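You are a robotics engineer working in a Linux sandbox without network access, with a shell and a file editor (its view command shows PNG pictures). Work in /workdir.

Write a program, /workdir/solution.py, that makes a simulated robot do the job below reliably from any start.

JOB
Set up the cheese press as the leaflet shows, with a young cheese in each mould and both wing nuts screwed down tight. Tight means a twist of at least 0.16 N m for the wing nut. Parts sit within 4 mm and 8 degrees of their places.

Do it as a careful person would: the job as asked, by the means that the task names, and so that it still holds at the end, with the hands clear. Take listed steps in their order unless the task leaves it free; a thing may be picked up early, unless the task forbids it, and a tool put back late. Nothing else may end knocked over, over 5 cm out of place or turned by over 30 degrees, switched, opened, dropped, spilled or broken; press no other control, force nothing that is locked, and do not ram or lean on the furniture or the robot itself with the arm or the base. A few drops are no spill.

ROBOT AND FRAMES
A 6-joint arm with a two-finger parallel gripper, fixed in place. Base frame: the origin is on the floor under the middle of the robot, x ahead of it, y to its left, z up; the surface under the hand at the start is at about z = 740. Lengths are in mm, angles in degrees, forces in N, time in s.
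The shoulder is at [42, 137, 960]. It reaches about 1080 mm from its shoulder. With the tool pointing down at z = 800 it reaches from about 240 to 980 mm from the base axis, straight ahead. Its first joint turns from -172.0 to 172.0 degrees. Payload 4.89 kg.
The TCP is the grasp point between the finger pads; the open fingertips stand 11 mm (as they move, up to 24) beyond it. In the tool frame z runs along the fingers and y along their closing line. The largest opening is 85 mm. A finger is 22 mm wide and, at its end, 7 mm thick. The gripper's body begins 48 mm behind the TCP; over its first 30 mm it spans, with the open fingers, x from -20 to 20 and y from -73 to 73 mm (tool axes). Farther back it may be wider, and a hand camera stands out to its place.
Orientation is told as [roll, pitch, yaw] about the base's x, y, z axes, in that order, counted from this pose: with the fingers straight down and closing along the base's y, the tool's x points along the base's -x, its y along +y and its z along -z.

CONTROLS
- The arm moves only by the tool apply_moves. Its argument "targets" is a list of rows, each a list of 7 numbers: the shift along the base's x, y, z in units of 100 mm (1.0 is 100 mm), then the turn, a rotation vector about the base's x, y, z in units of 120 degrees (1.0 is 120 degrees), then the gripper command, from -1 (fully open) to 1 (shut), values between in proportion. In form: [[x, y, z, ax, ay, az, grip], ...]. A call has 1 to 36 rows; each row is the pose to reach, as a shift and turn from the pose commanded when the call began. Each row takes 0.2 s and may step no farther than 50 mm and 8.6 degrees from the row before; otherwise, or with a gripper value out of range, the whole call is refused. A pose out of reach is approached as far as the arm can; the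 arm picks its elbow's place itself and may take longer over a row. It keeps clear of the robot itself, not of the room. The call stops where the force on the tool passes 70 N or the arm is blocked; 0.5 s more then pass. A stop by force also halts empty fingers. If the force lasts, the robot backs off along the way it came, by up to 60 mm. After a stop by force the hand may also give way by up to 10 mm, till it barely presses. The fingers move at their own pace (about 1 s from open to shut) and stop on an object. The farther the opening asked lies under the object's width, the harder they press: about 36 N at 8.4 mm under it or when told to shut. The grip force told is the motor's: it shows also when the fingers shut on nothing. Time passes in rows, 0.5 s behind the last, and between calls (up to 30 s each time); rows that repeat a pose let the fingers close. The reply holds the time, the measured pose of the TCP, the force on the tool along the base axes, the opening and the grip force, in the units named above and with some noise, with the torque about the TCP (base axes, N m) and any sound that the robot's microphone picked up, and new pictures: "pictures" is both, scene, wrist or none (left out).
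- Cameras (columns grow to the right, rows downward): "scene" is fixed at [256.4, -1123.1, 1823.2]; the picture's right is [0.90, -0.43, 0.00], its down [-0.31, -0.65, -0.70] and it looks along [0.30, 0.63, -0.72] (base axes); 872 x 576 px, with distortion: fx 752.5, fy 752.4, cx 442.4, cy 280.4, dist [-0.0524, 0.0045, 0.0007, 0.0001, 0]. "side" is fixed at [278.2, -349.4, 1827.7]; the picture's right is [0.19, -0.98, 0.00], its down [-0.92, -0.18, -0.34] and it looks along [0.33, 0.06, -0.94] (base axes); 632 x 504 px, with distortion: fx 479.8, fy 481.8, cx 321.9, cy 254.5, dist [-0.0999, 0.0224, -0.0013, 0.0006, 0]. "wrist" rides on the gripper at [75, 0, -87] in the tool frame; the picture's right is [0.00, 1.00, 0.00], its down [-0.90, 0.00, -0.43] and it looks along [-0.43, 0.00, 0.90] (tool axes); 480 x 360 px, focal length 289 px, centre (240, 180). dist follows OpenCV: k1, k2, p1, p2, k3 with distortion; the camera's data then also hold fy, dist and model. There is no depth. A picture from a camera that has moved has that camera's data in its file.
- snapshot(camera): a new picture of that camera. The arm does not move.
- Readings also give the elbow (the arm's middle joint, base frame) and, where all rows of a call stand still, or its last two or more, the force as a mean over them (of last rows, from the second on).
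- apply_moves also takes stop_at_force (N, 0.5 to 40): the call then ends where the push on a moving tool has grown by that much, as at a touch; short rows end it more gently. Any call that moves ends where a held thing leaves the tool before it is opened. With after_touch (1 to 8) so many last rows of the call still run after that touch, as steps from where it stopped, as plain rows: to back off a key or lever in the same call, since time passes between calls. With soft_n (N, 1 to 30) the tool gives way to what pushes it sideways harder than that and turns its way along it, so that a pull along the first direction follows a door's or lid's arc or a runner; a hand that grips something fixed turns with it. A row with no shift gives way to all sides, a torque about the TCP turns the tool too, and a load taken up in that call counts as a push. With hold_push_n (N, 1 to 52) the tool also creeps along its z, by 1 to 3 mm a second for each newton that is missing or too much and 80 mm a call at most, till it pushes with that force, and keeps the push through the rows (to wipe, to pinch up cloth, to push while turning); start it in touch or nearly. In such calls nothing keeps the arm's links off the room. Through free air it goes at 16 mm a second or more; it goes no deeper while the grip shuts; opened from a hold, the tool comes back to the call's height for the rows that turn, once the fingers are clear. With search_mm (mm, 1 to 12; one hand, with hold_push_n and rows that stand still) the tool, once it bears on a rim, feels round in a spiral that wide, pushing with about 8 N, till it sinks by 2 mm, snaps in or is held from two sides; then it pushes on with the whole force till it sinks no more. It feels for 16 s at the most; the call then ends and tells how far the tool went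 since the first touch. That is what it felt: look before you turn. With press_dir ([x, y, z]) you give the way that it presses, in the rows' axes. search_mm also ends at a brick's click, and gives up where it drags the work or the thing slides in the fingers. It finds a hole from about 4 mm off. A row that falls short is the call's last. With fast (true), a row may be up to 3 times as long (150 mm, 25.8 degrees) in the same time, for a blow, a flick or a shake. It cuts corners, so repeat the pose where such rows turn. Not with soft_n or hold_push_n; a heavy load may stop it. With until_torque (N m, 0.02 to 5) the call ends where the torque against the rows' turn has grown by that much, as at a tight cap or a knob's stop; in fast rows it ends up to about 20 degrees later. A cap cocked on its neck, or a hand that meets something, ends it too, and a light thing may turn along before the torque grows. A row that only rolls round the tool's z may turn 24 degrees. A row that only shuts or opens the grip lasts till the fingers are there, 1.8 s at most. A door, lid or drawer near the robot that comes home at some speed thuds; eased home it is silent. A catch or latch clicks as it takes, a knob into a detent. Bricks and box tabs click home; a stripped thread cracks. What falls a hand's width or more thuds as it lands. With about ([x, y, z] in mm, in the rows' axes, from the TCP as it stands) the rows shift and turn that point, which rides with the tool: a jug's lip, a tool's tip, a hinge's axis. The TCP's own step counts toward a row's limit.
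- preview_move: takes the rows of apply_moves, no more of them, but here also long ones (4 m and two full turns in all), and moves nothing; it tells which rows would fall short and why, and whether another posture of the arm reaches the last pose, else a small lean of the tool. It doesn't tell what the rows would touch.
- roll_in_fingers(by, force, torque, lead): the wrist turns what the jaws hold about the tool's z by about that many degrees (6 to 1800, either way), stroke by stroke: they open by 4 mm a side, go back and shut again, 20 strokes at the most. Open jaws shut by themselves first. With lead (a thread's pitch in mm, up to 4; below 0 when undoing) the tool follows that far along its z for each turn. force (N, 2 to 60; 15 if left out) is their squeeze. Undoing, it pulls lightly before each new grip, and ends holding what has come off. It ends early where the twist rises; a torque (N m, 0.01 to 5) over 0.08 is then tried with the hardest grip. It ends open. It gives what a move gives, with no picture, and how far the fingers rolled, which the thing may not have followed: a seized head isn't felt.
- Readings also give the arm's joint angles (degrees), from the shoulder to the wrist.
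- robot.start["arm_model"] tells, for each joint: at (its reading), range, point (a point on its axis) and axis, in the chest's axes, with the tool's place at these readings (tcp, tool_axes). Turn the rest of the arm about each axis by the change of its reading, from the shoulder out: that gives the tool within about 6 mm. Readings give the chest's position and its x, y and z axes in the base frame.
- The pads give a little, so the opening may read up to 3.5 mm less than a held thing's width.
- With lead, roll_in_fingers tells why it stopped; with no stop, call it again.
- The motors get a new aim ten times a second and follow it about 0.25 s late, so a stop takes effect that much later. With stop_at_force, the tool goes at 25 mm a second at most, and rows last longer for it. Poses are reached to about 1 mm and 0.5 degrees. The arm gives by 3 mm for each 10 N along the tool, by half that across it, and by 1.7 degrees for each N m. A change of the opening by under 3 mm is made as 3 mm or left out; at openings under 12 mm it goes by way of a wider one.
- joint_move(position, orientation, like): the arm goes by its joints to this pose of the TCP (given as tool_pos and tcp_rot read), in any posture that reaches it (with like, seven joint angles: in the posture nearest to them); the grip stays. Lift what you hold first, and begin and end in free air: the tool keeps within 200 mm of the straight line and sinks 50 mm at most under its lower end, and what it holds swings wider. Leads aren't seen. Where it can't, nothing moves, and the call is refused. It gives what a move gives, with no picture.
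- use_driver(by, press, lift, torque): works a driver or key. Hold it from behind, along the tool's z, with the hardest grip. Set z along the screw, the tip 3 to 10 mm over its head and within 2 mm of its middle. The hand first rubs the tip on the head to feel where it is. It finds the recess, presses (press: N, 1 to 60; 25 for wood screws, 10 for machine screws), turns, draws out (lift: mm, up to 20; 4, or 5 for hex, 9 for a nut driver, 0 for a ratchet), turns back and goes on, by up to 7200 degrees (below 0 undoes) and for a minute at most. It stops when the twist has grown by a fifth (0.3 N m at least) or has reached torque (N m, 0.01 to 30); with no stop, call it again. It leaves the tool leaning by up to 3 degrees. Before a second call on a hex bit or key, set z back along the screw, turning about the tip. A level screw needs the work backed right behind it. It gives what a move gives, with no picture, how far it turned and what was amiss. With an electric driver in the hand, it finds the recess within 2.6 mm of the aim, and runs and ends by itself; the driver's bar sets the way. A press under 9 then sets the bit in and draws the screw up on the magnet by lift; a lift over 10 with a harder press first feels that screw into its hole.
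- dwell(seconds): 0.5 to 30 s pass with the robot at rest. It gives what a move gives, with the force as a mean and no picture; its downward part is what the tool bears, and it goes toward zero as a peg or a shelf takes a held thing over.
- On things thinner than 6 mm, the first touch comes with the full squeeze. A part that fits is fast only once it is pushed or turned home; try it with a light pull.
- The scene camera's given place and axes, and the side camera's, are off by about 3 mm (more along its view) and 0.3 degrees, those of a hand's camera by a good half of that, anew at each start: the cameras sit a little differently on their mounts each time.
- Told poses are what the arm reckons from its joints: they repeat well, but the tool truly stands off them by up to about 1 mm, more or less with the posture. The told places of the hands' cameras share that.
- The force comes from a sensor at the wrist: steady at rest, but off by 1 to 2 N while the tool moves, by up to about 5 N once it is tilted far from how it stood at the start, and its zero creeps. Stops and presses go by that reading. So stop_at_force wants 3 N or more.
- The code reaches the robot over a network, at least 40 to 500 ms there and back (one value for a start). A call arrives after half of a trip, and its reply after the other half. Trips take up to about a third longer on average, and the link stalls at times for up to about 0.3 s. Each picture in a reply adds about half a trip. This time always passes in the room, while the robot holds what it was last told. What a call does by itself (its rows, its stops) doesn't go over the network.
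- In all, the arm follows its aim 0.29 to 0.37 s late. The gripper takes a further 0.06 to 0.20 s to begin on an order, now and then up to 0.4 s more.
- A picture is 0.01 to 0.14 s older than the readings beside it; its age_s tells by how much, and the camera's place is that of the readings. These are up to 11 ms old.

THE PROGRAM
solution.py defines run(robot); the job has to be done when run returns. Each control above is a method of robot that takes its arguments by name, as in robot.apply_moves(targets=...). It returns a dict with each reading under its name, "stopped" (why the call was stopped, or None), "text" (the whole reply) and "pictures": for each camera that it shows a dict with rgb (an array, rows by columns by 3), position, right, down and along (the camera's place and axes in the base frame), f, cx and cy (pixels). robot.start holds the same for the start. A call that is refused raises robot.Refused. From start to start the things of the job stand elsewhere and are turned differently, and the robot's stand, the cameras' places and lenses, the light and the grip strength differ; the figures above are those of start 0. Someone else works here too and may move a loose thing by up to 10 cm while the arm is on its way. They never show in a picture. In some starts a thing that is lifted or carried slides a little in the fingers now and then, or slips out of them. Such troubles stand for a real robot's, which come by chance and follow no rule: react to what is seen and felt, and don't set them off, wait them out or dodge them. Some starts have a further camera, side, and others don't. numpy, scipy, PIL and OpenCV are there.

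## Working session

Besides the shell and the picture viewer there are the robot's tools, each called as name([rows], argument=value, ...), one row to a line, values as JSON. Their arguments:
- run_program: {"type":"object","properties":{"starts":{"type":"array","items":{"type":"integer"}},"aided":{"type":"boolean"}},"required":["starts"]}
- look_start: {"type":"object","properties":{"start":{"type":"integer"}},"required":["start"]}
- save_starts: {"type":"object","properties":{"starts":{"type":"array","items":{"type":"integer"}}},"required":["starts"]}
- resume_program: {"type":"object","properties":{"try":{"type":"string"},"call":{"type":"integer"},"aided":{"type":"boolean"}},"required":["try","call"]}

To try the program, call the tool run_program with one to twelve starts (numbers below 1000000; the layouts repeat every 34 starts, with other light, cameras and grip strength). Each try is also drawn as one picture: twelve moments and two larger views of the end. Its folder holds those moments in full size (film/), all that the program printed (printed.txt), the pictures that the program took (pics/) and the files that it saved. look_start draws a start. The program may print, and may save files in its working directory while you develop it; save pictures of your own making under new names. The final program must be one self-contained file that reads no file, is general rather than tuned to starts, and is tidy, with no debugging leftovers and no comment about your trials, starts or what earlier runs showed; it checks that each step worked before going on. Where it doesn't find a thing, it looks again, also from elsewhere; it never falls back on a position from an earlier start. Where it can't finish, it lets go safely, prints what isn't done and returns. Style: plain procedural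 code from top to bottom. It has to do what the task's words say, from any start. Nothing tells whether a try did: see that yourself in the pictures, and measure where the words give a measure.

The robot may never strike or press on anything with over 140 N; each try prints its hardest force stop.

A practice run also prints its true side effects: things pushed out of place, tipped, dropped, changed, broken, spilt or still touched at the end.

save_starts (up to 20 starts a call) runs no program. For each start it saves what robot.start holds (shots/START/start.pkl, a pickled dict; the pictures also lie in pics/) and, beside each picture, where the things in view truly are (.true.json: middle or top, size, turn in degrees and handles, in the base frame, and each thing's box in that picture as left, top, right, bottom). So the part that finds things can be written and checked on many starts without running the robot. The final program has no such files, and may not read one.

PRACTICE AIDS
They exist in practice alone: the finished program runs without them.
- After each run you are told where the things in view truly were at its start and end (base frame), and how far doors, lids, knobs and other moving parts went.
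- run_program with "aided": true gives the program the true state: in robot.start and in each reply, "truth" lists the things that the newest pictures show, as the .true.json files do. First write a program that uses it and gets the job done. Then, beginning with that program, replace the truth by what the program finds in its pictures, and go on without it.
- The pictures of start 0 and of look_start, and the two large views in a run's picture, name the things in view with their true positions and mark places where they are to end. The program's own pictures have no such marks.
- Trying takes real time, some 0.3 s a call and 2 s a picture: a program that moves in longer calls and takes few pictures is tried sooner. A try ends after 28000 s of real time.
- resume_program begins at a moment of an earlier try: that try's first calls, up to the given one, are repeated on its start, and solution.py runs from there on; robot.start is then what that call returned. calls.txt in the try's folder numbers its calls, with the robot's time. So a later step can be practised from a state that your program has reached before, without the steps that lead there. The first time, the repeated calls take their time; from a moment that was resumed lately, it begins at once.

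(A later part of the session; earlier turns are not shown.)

run_program(starts=[5,24,32,7,14,16], aided=true)

```text
start 5: the program ran to its end; ended at 904 s after 393 calls; force stops 0; side effects: none; picture: runs/037_start5/film.png
truly, at the start (base frame, mm): cheese press slate middle [673.0, 250.0, 834.0], turned -90.0 degrees; whey tray middle [434.0, 336.0, 750.0], turned -2.0 degrees; cheese mould middle [764.0, 482.0, 775.0], turned -70.0 degrees; young cheese middle [492.0, 636.0, 760.0], turned 34.0 degrees; beech follower middle [426.0, 460.0, 768.0], turned 81.0 degrees; press spring middle [561.0, 256.0, 756.0], turned 145.0 degrees; cheese mould middle [461.0, 136.0, 775.0], turned -32.0 degrees; young cheese middle [629.0, 21.0, 760.0], turned 60.0 degrees; beech follower middle [509.0, -116.0, 768.0], turned 159.0 degrees; press spring middle [630.0, -114.0, 756.0], turned -112.0 degrees; oak press bar middle [850.0, 418.0, 748.0], turned -90.0 degrees; wing nut middle [661.0, 584.0, 749.0], turned 25.0 degrees; wing nut middle [720.0, -65.0, 749.0], turned 69.0 degrees
truly, at the end (base frame, mm): cheese press slate middle [673.0, 250.0, 834.0], turned -90.0 degrees; whey tray middle [674.0, 249.0, 776.0], turned -90.0 degrees; cheese mould middle [673.0, 294.0, 805.0], turned -40.0 degrees; young cheese middle [492.0, 636.0, 760.0], turned 34.0 degrees; beech follower middle [426.0, 460.0, 768.0], turned 81.0 degrees; press spring middle [469.0, 248.0, 756.0], turned 145.0 degrees; cheese mould middle [674.0, 203.0, 805.0], turned 0.0 degrees; young cheese middle [629.0, 21.0, 760.0], turned 60.0 degrees; beech follower middle [509.0, -116.0, 768.0], turned 159.0 degrees; press spring middle [630.0, -114.0, 756.0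], turned -112.0 degrees; oak press bar middle [850.0, 418.0, 748.0], turned -90.0 degrees; wing nut middle [566.0, 506.0, 751.0], turned 56.0 degrees; wing nut middle [494.0, 20.0, 751.0], turned 146.0 degrees
DROP tray [-14.0, -10.0] call 76 [([-10.0, 11.0, 43.0], 5)]
T: the tray has left the fingers.
T: the tray was not gripped.
DROP mould [7.0, 7.0] call 240 [([232.0, -91.0, 35.0], 0), ([-42.0, -1.0, 68.0], 7)]
T: the mould has left the fingers.
DROP mould [2.0, -8.0] call 333 [([44.0, -0.0, 65.0], 0), ([-47.0, -1.0, 65.0], 0)]
T: the mould has left the fingers.
Gave up: enough. Not done: put a cheese in a mould; set a follower on a cheese; measure the rods; lay the bar on the followers; slip a spring over a rod; start a wing nut on a rod; screw a wing nut down tight.
sim 903.7 cpu 245

start 24: the program ran to its end; ended at 1003 s after 385 calls; force stops 0; side effects: none; picture: runs/037_start24/film.png
truly, at the start (base frame, mm): cheese press slate middle [685.0, 274.0, 834.0], turned 88.0 degrees; whey tray middle [421.0, -152.0, 750.0], turned -10.0 degrees; cheese mould middle [563.0, 351.0, 775.0], turned -105.0 degrees; young cheese middle [523.0, 177.0, 760.0], turned -175.0 degrees; beech follower middle [639.0, 500.0, 768.0], turned -85.0 degrees; press spring middle [721.0, 512.0, 756.0], turned 107.0 degrees; cheese mould middle [584.0, -206.0, 775.0], turned 130.0 degrees; young cheese middle [418.0, 97.0, 760.0], turned 86.0 degrees; beech follower middle [473.0, 18.0, 768.0], turned -147.0 degrees; press spring middle [773.0, -92.0, 756.0], turned -175.0 degrees; oak press bar middle [879.0, 397.0, 748.0], turned 64.0 degrees; wing nut middle [574.0, 597.0, 749.0], turned 36.0 degrees; wing nut middle [667.0, 33.0, 749.0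], turned -135.0 degrees
truly, at the end (base frame, mm): cheese press slate middle [685.0, 274.0, 834.0], turned 88.0 degrees; whey tray middle [685.0, 274.0, 776.0], turned 88.0 degrees; cheese mould middle [686.0, 319.0, 805.0], turned -113.0 degrees; young cheese middle [523.0, 177.0, 760.0], turned -175.0 degrees; beech follower middle [639.0, 500.0, 768.0], turned -85.0 degrees; press spring middle [721.0, 512.0, 756.0], turned 107.0 degrees; cheese mould middle [683.0, 229.0, 805.0], turned 153.0 degrees; young cheese middle [418.0, 97.0, 760.0], turned 86.0 degrees; beech follower middle [473.0, 18.0, 768.0], turned -147.0 degrees; press spring middle [773.0, -92.0, 756.0], turned -175.0 degrees; oak press bar middle [879.0, 397.0, 748.0], turned 64.0 degrees; wing nut middle [608.0, -68.0, 751.0], turned 3.0 degrees; wing nut middle [685.0, 23.0, 751.0], turned -179.0 degrees
DROP tray [5.0, 17.0] call 77 [([17.0, -6.0, 43.0], 5)]
T: the tray has left the fingers.
DROP mould [-14.0, 4.0] call 172 [([72.0, 125.0, 36.0], 0), ([-45.0, 9.0, 73.0], 18)]
T: the mould has left the fingers.
T: the mould does not go in.
DROP mould [7.0, -9.0] call 307 [([44.0, -3.0, 70.0], 8), ([-45.0, -1.0, 66.0], 0)]
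T: the mould has left the fingers.
Gave up: enough. Not done: put a cheese in a mould; set a follower on a cheese; measure the rods; lay the bar on the followers; slip a spring over a rod; start a wing nut on a rod; screw a wing nut down tight.
sim 1002.0 cpu 199

start 32: the program ran to its end; ended at 724 s after 301 calls; force stops 0; side effects: none; picture: runs/037_start32/film.png
truly, at the start (base frame, mm): cheese press slate middle [629.0, 310.0, 834.0], turned -86.0 degrees; whey tray middle [401.0, 273.0, 750.0], turned 177.0 degrees; cheese mould middle [691.0, 529.0, 775.0], turned 80.0 degrees; young cheese middle [429.0, 552.0, 760.0], turned 97.0 degrees; beech follower middle [581.0, 726.0, 768.0], turned 84.0 degrees; press spring middle [523.0, 628.0, 756.0], turned -43.0 degrees; cheese mould middle [639.0, 104.0, 775.0], turned 61.0 degrees; young cheese middle [499.0, 142.0, 760.0], turned -106.0 degrees; beech follower middle [837.0, 285.0, 768.0], turned -133.0 degrees; press spring middle [681.0, -18.0, 756.0], turned -82.0 degrees; oak press bar middle [738.0, 300.0, 748.0], turned -90.0 degrees; wing nut middle [506.0, 370.0, 749.0], turned -125.0 degrees; wing nut middle [879.0, 380.0, 749.0], turned -177.0 degrees
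truly, at the end (base frame, mm): cheese press slate middle [629.0, 310.0, 834.0], turned -86.0 degrees; whey tray middle [630.0, 310.0, 776.0], turned 93.0 degrees; cheese mould middle [627.0, 354.0, 805.0], turned 68.0 degrees; young cheese middle [429.0, 552.0, 760.0], turned 97.0 degrees; beech follower middle [581.0, 726.0, 768.0], turned 84.0 degrees; press spring middle [523.0, 628.0, 756.0], turned -43.0 degrees; cheese mould middle [632.0, 265.0, 805.0], turned 82.0 degrees; young cheese middle [499.0, 142.0, 760.0], turned -106.0 degrees; beech follower middle [837.0, 285.0, 768.0], turned -133.0 degrees; press spring middle [681.0, -18.0, 756.0], turned -82.0 degrees; oak press bar middle [738.0, 300.0, 748.0], turned -90.0 degrees; wing nut middle [455.0, 410.0, 751.0], turned -19.0 degrees; wing nut middle [547.0, 543.0, 751.0], turned 45.0 degrees
DROP tray [14.0, -9.0] call 78 [([-11.0, -15.0, 43.0], 0)]
T: the tray has left the fingers.
DROP mould [2.0, 5.0] call 173 [([214.0, -76.0, 35.0], 0), ([-45.0, 0.0, 65.0], 0)]
T: the mould has left the fingers.
DROP mould [1.0, 11.0] call 241 [([44.0, -1.0, 65.0], 0), ([-45.0, 0.0, 65.0], 0)]
T: the mould has left the fingers.
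Gave up: enough. Not done: put a cheese in a mould; set a follower on a cheese; measure the rods; lay the bar on the followers; slip a spring over a rod; start a wing nut on a rod; screw a wing nut down tight.
sim 723.1 cpu 158

start 7: the program ran to its end; ended at 1116 s after 508 calls; force stops 0; side effects: none; picture: runs/037_start7/film.png
truly, at the start (base frame, mm): cheese press slate middle [679.0, 216.0, 834.0], turned -94.0 degrees; whey tray middle [453.0, 169.0, 750.0], turned 29.0 degrees; cheese mould middle [640.0, 437.0, 775.0], turned -2.0 degrees; young cheese middle [740.0, 518.0, 760.0], turned -31.0 degrees; beech follower middle [505.0, 432.0, 768.0], turned -163.0 degrees; press spring middle [605.0, 589.0, 756.0], turned -94.0 degrees; cheese mould middle [538.0, 11.0, 775.0], turned 92.0 degrees; young cheese middle [656.0, -108.0, 760.0], turned -121.0 degrees; beech follower middle [754.0, -203.0, 768.0], turned -71.0 degrees; press spring middle [687.0, 27.0, 756.0], turned -93.0 degrees; oak press bar middle [810.0, 261.0, 748.0], turned -87.0 degrees; wing nut middle [738.0, 402.0, 749.0], turned -90.0 degrees; wing nut middle [617.0, -1.0, 749.0], turned -137.0 degrees
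truly, at the end (base frame, mm): cheese press slate middle [679.0, 216.0, 834.0], turned -94.0 degrees; whey tray middle [679.0, 217.0, 776.0], turned 86.0 degrees; cheese mould middle [682.0, 261.0, 805.0], turned -32.0 degrees; young cheese middle [682.0, 261.0, 794.0], turned -70.0 degrees; beech follower middle [681.0, 261.0, 842.0], turned 176.0 degrees; press spring middle [605.0, 589.0, 756.0], turned -94.0 degrees; cheese mould middle [677.0, 173.0, 805.0], turned 132.0 degrees; young cheese middle [677.0, 172.0, 794.0], turned -68.0 degrees; beech follower middle [677.0, 173.0, 842.0], turned -32.0 degrees; press spring middle [687.0, 27.0, 756.0], turned -93.0 degrees; oak press bar middle [503.0, 219.0, 764.0], turned -100.0 degrees; wing nut middle [537.0, 340.0, 756.0], turned 170.0 degrees; wing nut middle [761.0, -50.0, 751.0], turned -36.0 degrees
T: the wing nut has shifted.
DROP bar [-12.0, 0.0] call 262 [([-9.0, 175.0, 24.0], 90)]
T: the bar has left the fingers.
T: not found: bar.
T: not found: bar.
T: not found: bar.
T: not found: bar.
Gave up: stop. Not done: lay the bar on the followers; slip a spring over a rod; start a wing nut on a rod; screw a wing nut down tight.
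sim 1115.7 cpu 260

start 14: the program ran to its end; ended at 811 s after 430 calls; force stops 0; side effects: none; picture: runs/037_start14/film.png
truly, at the start (base frame, mm): cheese press slate middle [684.0, -6.0, 834.0], turned -86.0 degrees; whey tray middle [471.0, -71.0, 750.0], turned 4.0 degrees; cheese mould middle [516.0, 233.0, 775.0], turned 56.0 degrees; young cheese middle [686.0, 362.0, 760.0], turned 71.0 degrees; beech follower middle [539.0, 113.0, 768.0], turned 88.0 degrees; press spring middle [910.0, 136.0, 756.0], turned 160.0 degrees; cheese mould middle [552.0, -217.0, 775.0], turned -30.0 degrees; young cheese middle [666.0, -467.0, 760.0], turned -93.0 degrees; beech follower middle [608.0, -339.0, 768.0], turned 63.0 degrees; press spring middle [480.0, -344.0, 756.0], turned -173.0 degrees; oak press bar middle [799.0, -48.0, 748.0], turned -92.0 degrees; wing nut middle [435.0, 51.0, 749.0], turned 100.0 degrees; wing nut middle [918.0, -28.0, 749.0], turned 175.0 degrees
truly, at the end (base frame, mm): cheese press slate middle [684.0, -6.0, 834.0], turned -86.0 degrees; whey tray middle [684.0, -6.0, 776.0], turned 94.0 degrees; cheese mould middle [679.0, 39.0, 805.0], turned 27.0 degrees; young cheese middle [678.0, 39.0, 794.0], turned 24.0 degrees; beech follower middle [680.0, 39.0, 842.0], turned 71.0 degrees; press spring middle [882.0, 440.0, 749.0], turned 28.0 degrees; cheese mould middle [686.0, -51.0, 805.0], turned 40.0 degrees; young cheese middle [686.0, -50.0, 794.0], turned -30.0 degrees; beech follower middle [685.0, -51.0, 842.0], turned 103.0 degrees; press spring middle [692.0, -121.0, 902.0], turned 89.0 degrees; oak press bar middle [684.0, -6.0, 878.0], turned -87.0 degrees; wing nut middle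 [660.0, 244.0, 751.0], turned -124.0 degrees; wing nut middle [708.0, -256.0, 751.0], turned 176.0 degrees
T: the cheese is not where it was.
DROP bar [4.0, 13.0] call 217 [([6.0, -126.0, 8.0], 0)]
T: the bar has left the fingers.
DROP spring [5.0, -3.0] call 258 [([126.0, -235.0, 16.0], 0), ([-230.0, -141.0, 9.0], 90)]
T: the spring has left the fingers.
T: the fingers met something at the spring.
T: no room to grip the spring.
DROP spring [10.0, 14.0] call 362 [([390.0, -246.0, 9.0], 90), ([-116.0, -1.0, 162.0], 180)]
T: the spring has left the fingers.
T: the spring is not where it was.
T: the spring is not where it was.
T: the spring is not where it was.
T: the spring is not where it was.
Gave up: stop. Not done: slip a spring over a rod; start a wing nut on a rod; screw a wing nut down tight.
sim 810.5 cpu 51

start 16: the program ran to its end; ended at 1015 s after 454 calls; force stops 0; side effects: none; picture: runs/037_start16/film.png
truly, at the start (base frame, mm): cheese press slate middle [739.0, 170.0, 834.0], turned -88.0 degrees; whey tray middle [460.0, 215.0, 750.0], turned 32.0 degrees; cheese mould middle [925.0, 394.0, 775.0], turned 149.0 degrees; young cheese middle [640.0, 509.0, 760.0], turned -120.0 degrees; beech follower middle [798.0, 430.0, 768.0], turned 131.0 degrees; press spring middle [488.0, 396.0, 756.0], turned 148.0 degrees; cheese mould middle [772.0, -222.0, 775.0], turned 117.0 degrees; young cheese middle [560.0, 22.0, 760.0], turned 126.0 degrees; beech follower middle [918.0, 230.0, 768.0], turned -34.0 degrees; press spring middle [551.0, -43.0, 756.0], turned -59.0 degrees; oak press bar middle [838.0, 200.0, 748.0], turned -90.0 degrees; wing nut middle [545.0, 508.0, 749.0], turned 147.0 degrees; wing nut middle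 [831.0, -53.0, 749.0], turned -90.0 degrees
truly, at the end (base frame, mm): cheese press slate middle [739.0, 170.0, 834.0], turned -88.0 degrees; whey tray middle [739.0, 169.0, 776.0], turned 91.0 degrees; cheese mould middle [737.0, 214.0, 805.0], turned 129.0 degrees; young cheese middle [737.0, 214.0, 794.0], turned -155.0 degrees; beech follower middle [738.0, 214.0, 842.0], turned 109.0 degrees; press spring middle [751.0, 300.0, 902.0], turned 114.0 degrees; cheese mould middle [741.0, 123.0, 805.0], turned 176.0 degrees; young cheese middle [742.0, 123.0, 794.0], turned 134.0 degrees; beech follower middle [740.0, 123.0, 842.0], turned -28.0 degrees; press spring middle [743.0, 54.0, 902.0], turned -32.0 degrees; oak press bar middle [739.0, 169.0, 878.0], turned -88.0 degrees; wing nut middle [582.0, 138.0, 751.0], turned 130.0 degrees; wing nut middle [738.0, -81.0, 751.0], turned -46.0 degrees
T: the follower has shifted.
DROP bar [11.0, 6.0] call 254 [([7.0, -136.0, 7.0], 0)]
T: the bar has left the fingers.
DROP spring [-5.0, 9.0] call 295 [([233.0, 244.0, 16.0], 0), ([61.0, 205.0, 8.0], 90)]
T: the spring has left the fingers.
DROP spring [15.0, 15.0] call 349 [([129.0, -16.0, 162.0], 0), ([-116.0, -1.0, 161.0], 0)]
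T: the spring has left the fingers.
T: the spring is not where it was.
T: the spring is not where it was.
T: the spring is not where it was.
T: the spring is not where it was.
Gave up: stop. Not done: slip a spring over a rod; start a wing nut on a rod; screw a wing nut down tight.
sim 1014.1 cpu 92
```

```bash
cd /workdir; ls; ls src dev; wc -l src/*.py; cat dev/build.sh
```

```text
dev
pics
runs
shots
solution.py
src
src_022
src_024
src_026
src_031
src_033
src_036
start0
dev:
base.py
build.sh
c0.pkl
chk.py
col.py
colours.pkl
cs.pkl
debug.py
dent.py
drop.py
drop2.py
drop3.py
drop4.py
e1.py
e2.py
e3.py
e4.py
e5.py
e6.py
e7.py
e8.py
ed.py
exp1.py
exp2.py
exp3.py
exp4.py
fit1.pkl
fit13.pkl
fit17.pkl
fit18.pkl
fit2.pkl
fit20.pkl
fit22.pkl
fit28.pkl
fit30.pkl
fit4.pkl
fit8.pkl
fit9.pkl
head.py
hold.py
leaflets.pkl
lg.sh
lib.py
m0.png
m1.txt
m12.png
m18.png
m2.txt
m24.png
m30.png
m6.png
meas.py
meas2.py
mock.py
mont.py
ortho.py
probe.py
probe2.py
reach.py
scan.sh
summ.py
t1.py
t10.py
t11.py
t12.py
t13.py
t14.py
t15.py
t16.py
t17.py
t18.py
t19.py
t2.py
t20.py
t21.py
t22.py
t23.py
t24.py
t25.py
t26.py
t27.py
t28.py
t29.py
t3.py
t30.py
t31.py
t32.py
t33.py
t34.py
t35.py
t36.py
t37.py
t38.py
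t39.py
t4.py
t40.py
t41.py
t5.py
t6.py
t7.py
t8.py
t9.py
tile.py
v.png
v0.png
v1.png
v2.png

src:
a_head.py
b_models.py
c_vision.py
d_arm.py
e_grips.py
f_moves.py
g_stock.py
h_handling.py
i_press.py
j_run.py
   83 src/a_head.py
  173 src/b_models.py
  310 src/c_vision.py
  143 src/d_arm.py
  169 src/e_grips.py
  124 src/f_moves.py
  168 src/g_stock.py
  174 src/h_handling.py
  202 src/i_press.py
  100 src/j_run.py
 1646 total
#!/bin/bash
cd /workdir; cat src/[a-y]_*.py > solution.py; [ "$1" = d ] && cat dev/debug.py >> solution.py; [ -n "$2" ] && cat "$2" >> solution.py; python3 -m pyflakes solution.py 2>/dev/null; python3 -c "import ast;ast.parse(open('solution.py').read())"; wc -l solution.py
```

```bash
cd /workdir; cat src/a_head.py src/b_models.py
```

```text
"""Sets up the cheese press: tray, moulds, cheeses, followers, bar, springs, wing nuts.

The hand camera finds the parts by colour and outline and fits their edges. Every move is
checked against what was seen, and every step is checked by force, grip width and picture.
Lengths are in mm, angles in degrees, forces in N and torques in N m.
"""
from itertools import product
from types import SimpleNamespace as Record

import cv2
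import numpy as np
from scipy import ndimage
from scipy.optimize import least_squares
from scipy.spatial import ConvexHull
from scipy.spatial.transform import Rotation

X, Y, Z = np.eye(3)
TOOL_DOWN = np.diag([-1.0, 1.0, -1.0])
OPEN = 85.0

world = Record()


# ---------------------------------------------------------------- small geometry

def turn(axis, degrees):
    return Rotation.from_rotvec(np.multiply(axis, degrees), degrees=True).as_matrix()


def rotvec(R):
    return Rotation.from_matrix(R).as_rotvec(degrees=True)


def length(v):
    return np.linalg.norm(v, axis=-1)


def unit(v):
    return v / np.maximum(length(v), 1e-9)[..., None]


def heading(v):
    return np.degrees(np.arctan2(v[1], v[0]))


def angle_between(a, b):
    return np.degrees(np.arccos(np.clip(unit(a) @ unit(b), -1, 1)))


def pose(p, R):
    return Record(p=np.array(p, float), R=R)


def shifted(a, shift):
    return pose(a.p + shift, a.R)


def compose(a, b):
    return pose(a.p + a.R @ b.p, a.R @ b.R)


def inverse(a):
    return pose(-a.R.T @ a.p, a.R.T)


def set_pose(thing, a):
    thing.p, thing.R = a.p.copy(), a.R


def hand_turn(yaw, tilt=0.0, lean=0.0):
    """The tool pointing down at this yaw; a positive tilt lowers the camera's side."""
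    return turn(Z, yaw) @ turn(X, lean) @ turn(Y, -tilt) @ TOOL_DOWN


def tilt_of(R):
    return angle_between(R[:, 2], Z)


def stood_up(R):
    """These axes after the shortest turn that makes their z upright."""
    return turn(unit(np.cross(R[:, 2], Z)), tilt_of(R)) @ R


# ---------------------------------------------------------------- shapes of the things
# A thing is a set of convex solids. Its origin is the middle of its underside, z is up.

def box(size, bottom=0.0, x=0.0, y=0.0):
    corners = np.array(list(product((-0.5, 0.5), (-0.5, 0.5), (0, 1))))
    return corners * size + [x, y, bottom]


def circle(radius, z, x=0.0):
    a = np.linspace(0, 2 * np.pi, int(np.clip(radius * 2, 24, 48)), endpoint=False)
    return np.c_[x + radius * np.cos(a), radius * np.sin(a), np.full(len(a), z)]


def lathe(profile, x=0.0):
    rim = circle(profile[0][0], 0) / profile[0][0]
    return np.vstack([rim * radius + [x, 0, z] for radius, z in profile])


def rounded(radius, bottom, top, fillet):
    """An upright cylinder with rounded edges."""
    arc = [(radius - fillet * (1 - np.sin(a)), fillet * (1 - np.cos(a))) for a in np.radians([0, 30, 60, 90])]
    return lathe([(r, bottom + z) for r, z in arc] + [(r, top - z) for r, z in arc])


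def prism(outline, thickness):
    return np.array([(x, side * thickness / 2, z) for x, z in outline for side in (-1, 1)])


def make_solid(corners):
    """Corners, face planes, and the face planes with bevels added for telling distances."""
    faces = np.unique(ConvexHull(corners).equations.round(5), axis=0)
    bevels = unit(np.array([d for d in product((-1.0, 0, 1), repeat=3) if any(d)]))
    hull = np.vstack([faces, np.c_[bevels, -(corners @ bevels.T).max(0)]])
    middle = (corners.min(0) + corners.max(0)) / 2
    return Record(corners=corners, faces=faces, hull=hull, middle=middle, size=np.ptp(corners, axis=0),
                  radius=length(corners - middle).max())


def edge_samples(corners, spacing):
    """Points along a solid's edges, each with its direction and its two faces' normals."""
    hull = ConvexHull(corners)
    normals, samples = hull.equations[:, :3], []
    for i, k in product(range(len(normals)), range(3)):
        j = hull.neighbors[i, k]
        if j > i and normals[i] @ normals[j] < 0.9999:
            a, b = corners[np.delete(hull.simplices[i], k)]
            count = max(1, round(length(b - a) / spacing))
            samples += [(a + (b - a) * (n + 0.5) / count, unit(b - a), normals[i], normals[j])
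                        for n in range(count)]
    return samples


UPRIGHT, ON_SIDE, ON_HEAD = turn(X, 0), turn(X, 90), turn(X, 180)


def make_shape(name, solids, spacing, colour, rests=(UPRIGHT,), yaws=(0,), rims=(), crisp=1.0):
    """colour: limits of its tone; rests: the ways it can lie, the usual one first; yaws: the
    turns in which to look for it upright; rims: (radius, z, x, facing) of its holes; crisp:
    the share of its edges that are really there."""
    samples = [s for corners in solids for s in edge_samples(corners, spacing)]
    for radius, z, x, facing in rims:
        samples += [(p, unit(np.cross(Z, p - x * X)), facing * Z, 0 * Z)
                    for p in circle(radius, z, x)]
    corners = np.vstack(solids)
    low, high = corners.min(0), corners.max(0)
    return Record(name=name, solids=[make_solid(c) for c in solids], edges=np.array(samples),
                  corners=corners, size=high - low, middle=(low + high) / 2, crisp=crisp,
                  colour=np.array(colour), rests=rests, yaws=yaws, round=len(yaws) == 1)


ROD_X, ROD_TOP, SEAT_X = 116.0, 188.0, 45.0
WING = [(9.5, 3.5), (13.1, 3.6), (21.5, 14), (21.1, 21.8), (14.1, 22.7), (7.7, 13)]
SIDES = (-1, 1)
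HALF_TURN = range(0, 180, 15)
WOOD = ((-1.0, 0.27), (-0.04, 0.055), (-0.028, 0.028))
GREY = ((-0.9, 1.0), (-0.21, -0.02), (-0.06, 0.04))

SLATE = make_shape(
    "slate",
    [box((280, 124, 26))]
    + [box((24.7, 6.7, 6.5), 26, a * 62.6, b * 49.6) for a in SIDES for b in SIDES]
    + [box((6.7, 39.5, 6.5), 26, a * 97.7) for a in SIDES]
    + [lathe([(9, 26), (9, 29.4)], a * ROD_X) for a in SIDES]
    + [lathe([(4, 29.4), (4, 186), (3.1, ROD_TOP)], a * ROD_X) for a in SIDES],
    5, ((-1.4, 0.0), (-0.34, -0.13), (-0.08, 0.02)), yaws=HALF_TURN)
LEAFLET = make_shape(
    "leaflet", [prism([(-96.5, 0), (96.5, 0), (49.5, 265)], 420)],
    12, ((0.15, 1.0), (-0.2, 0.03), (-0.06, 0.04)), yaws=range(-45, 46, 15))
TRAY = make_shape(
    "tray",
    [box((180, 84, 4))]
    + [box((186, 3, 19.4), 0, 0, a * 43.5) for a in SIDES]
    + [box((3, 84, 19.4), 0, a * 91.5) for a in SIDES]
    + [lathe([(35, 4), (35, 10.4)], a * SEAT_X) for a in SIDES],
    5, GREY, yaws=HALF_TURN,
    rims=[(31, 4.2, a * SEAT_X, 1) for a in SIDES])
BAR = make_shape(
    "bar", [box((276, 36, 16))],
    6, ((-1.6, 0.3), (0.17, 0.6), (-0.03, 0.2)), yaws=HALF_TURN,
    rims=[(5.1, 8 + b * 8, a * ROD_X, b) for a in SIDES for b in SIDES])
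MOULD = make_shape(
    "mould", [lathe([(30.2, 0), (30.2, 70)])],
    4, GREY, (UPRIGHT, ON_SIDE), rims=[(28.3, 70, 0, 1)])
CHEESE = make_shape(
    "cheese", [rounded(25.9, 0, 40, 3.5)],
    4, ((-0.3, 1.0), (-0.12, 0.2), (-0.13, 0.04)), (UPRIGHT, ON_SIDE))
FOLLOWER = make_shape(
    "follower", [rounded(26, 0, 12, 1.2), rounded(14, 6, 56, 0.8)],
    4, ((-0.7, 0.8), (0.04, 0.3), (-0.08, 0.02)), (UPRIGHT, turn(X, 105.3), ON_HEAD))
SPRING = make_shape(
    "spring", [lathe([(10, 0), (10, 32)])],
    3, GREY, (UPRIGHT, ON_SIDE), rims=[(4.8, 32, 0, 1), (4.8, 0, 0, -1)], crisp=0.85)
NUT = make_shape(
    "wing nut",
    [lathe([(9.7, 0), (8, 12.2)])] + [prism(WING, 3.7) * [a, 1, 1] for a in SIDES],
    2, ((-1.4, 0.8), (0.17, 1.1), (-0.35, -0.06)),
    (ON_SIDE, ON_SIDE @ turn(Z, 22), ON_SIDE @ turn(Z, -22), turn(X, 123), UPRIGHT, ON_HEAD), HALF_TURN,
    [(4.2, 12.2, 0, 1), (4.2, 0, 0, -1)])
SHAPES = [SLATE, LEAFLET, TRAY, BAR, MOULD, FOLLOWER, CHEESE, SPRING, NUT]


def fingertip(width):
    """How far the fingertips stand beyond the TCP at this opening."""
    return np.interp(width, [0, 19, 36, 44, 55, 70.6, 85.3], [24.3, 24.6, 23.2, 22.2, 20.5, 16.6, 11.3])


def finger_corners(width):
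    """The fingers and their links as convex solids in the tool frame, a little too large."""
    y, z = width / 2, fingertip(width)
    finger = [(y - 1, z + 1), (y + 8, z + 1), (y + 12, z - 10), (y + 15, z - 45), (y - 1, z - 45)]
    link = [(y - 1, z - 42), (y + 31, z - 42), (y + 35, z - 52), (73, -80), (4, -80)]
    return [prism(outline, thickness)[:, [1, 0, 2]] * [1, side, 1]
            for outline, thickness in ((finger, 24), (link, 34)) for side in SIDES]


def make_part(shape, spot, R):
    """A thing at rest on the table with its middle over the spot."""
    p = np.array([spot[0], spot[1], 0.0]) - R @ shape.middle
    p[2] = world.table - (shape.corners @ R[2]).min()
    return Record(shape=shape, p=p, R=R, known=True, placed=False)


def middle(part):
    return part.p + part.R @ part.shape.middle


def upright(part):
    return part.R[2, 2] > 0.95


def lying(part):
    return abs(part.R[2, 2]) < 0.9


def on_head(part):
    return part.R[2, 2] < -0.9


def bearing(part):
    """Which way the part points: with its axis if it lies, else with its length."""
    return heading(part.R[:, 2 if lying(part) else 0])


def roll_of(part):
    """How far a nut has rolled toward one wing."""
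    return abs(90 - angle_between(part.R[:, 0], Z)) if part.shape is NUT else 0


def others(part=None):
    """The things whose places are known, but for this one."""
    return [other for other in world.parts if other.known and other is not part]
```

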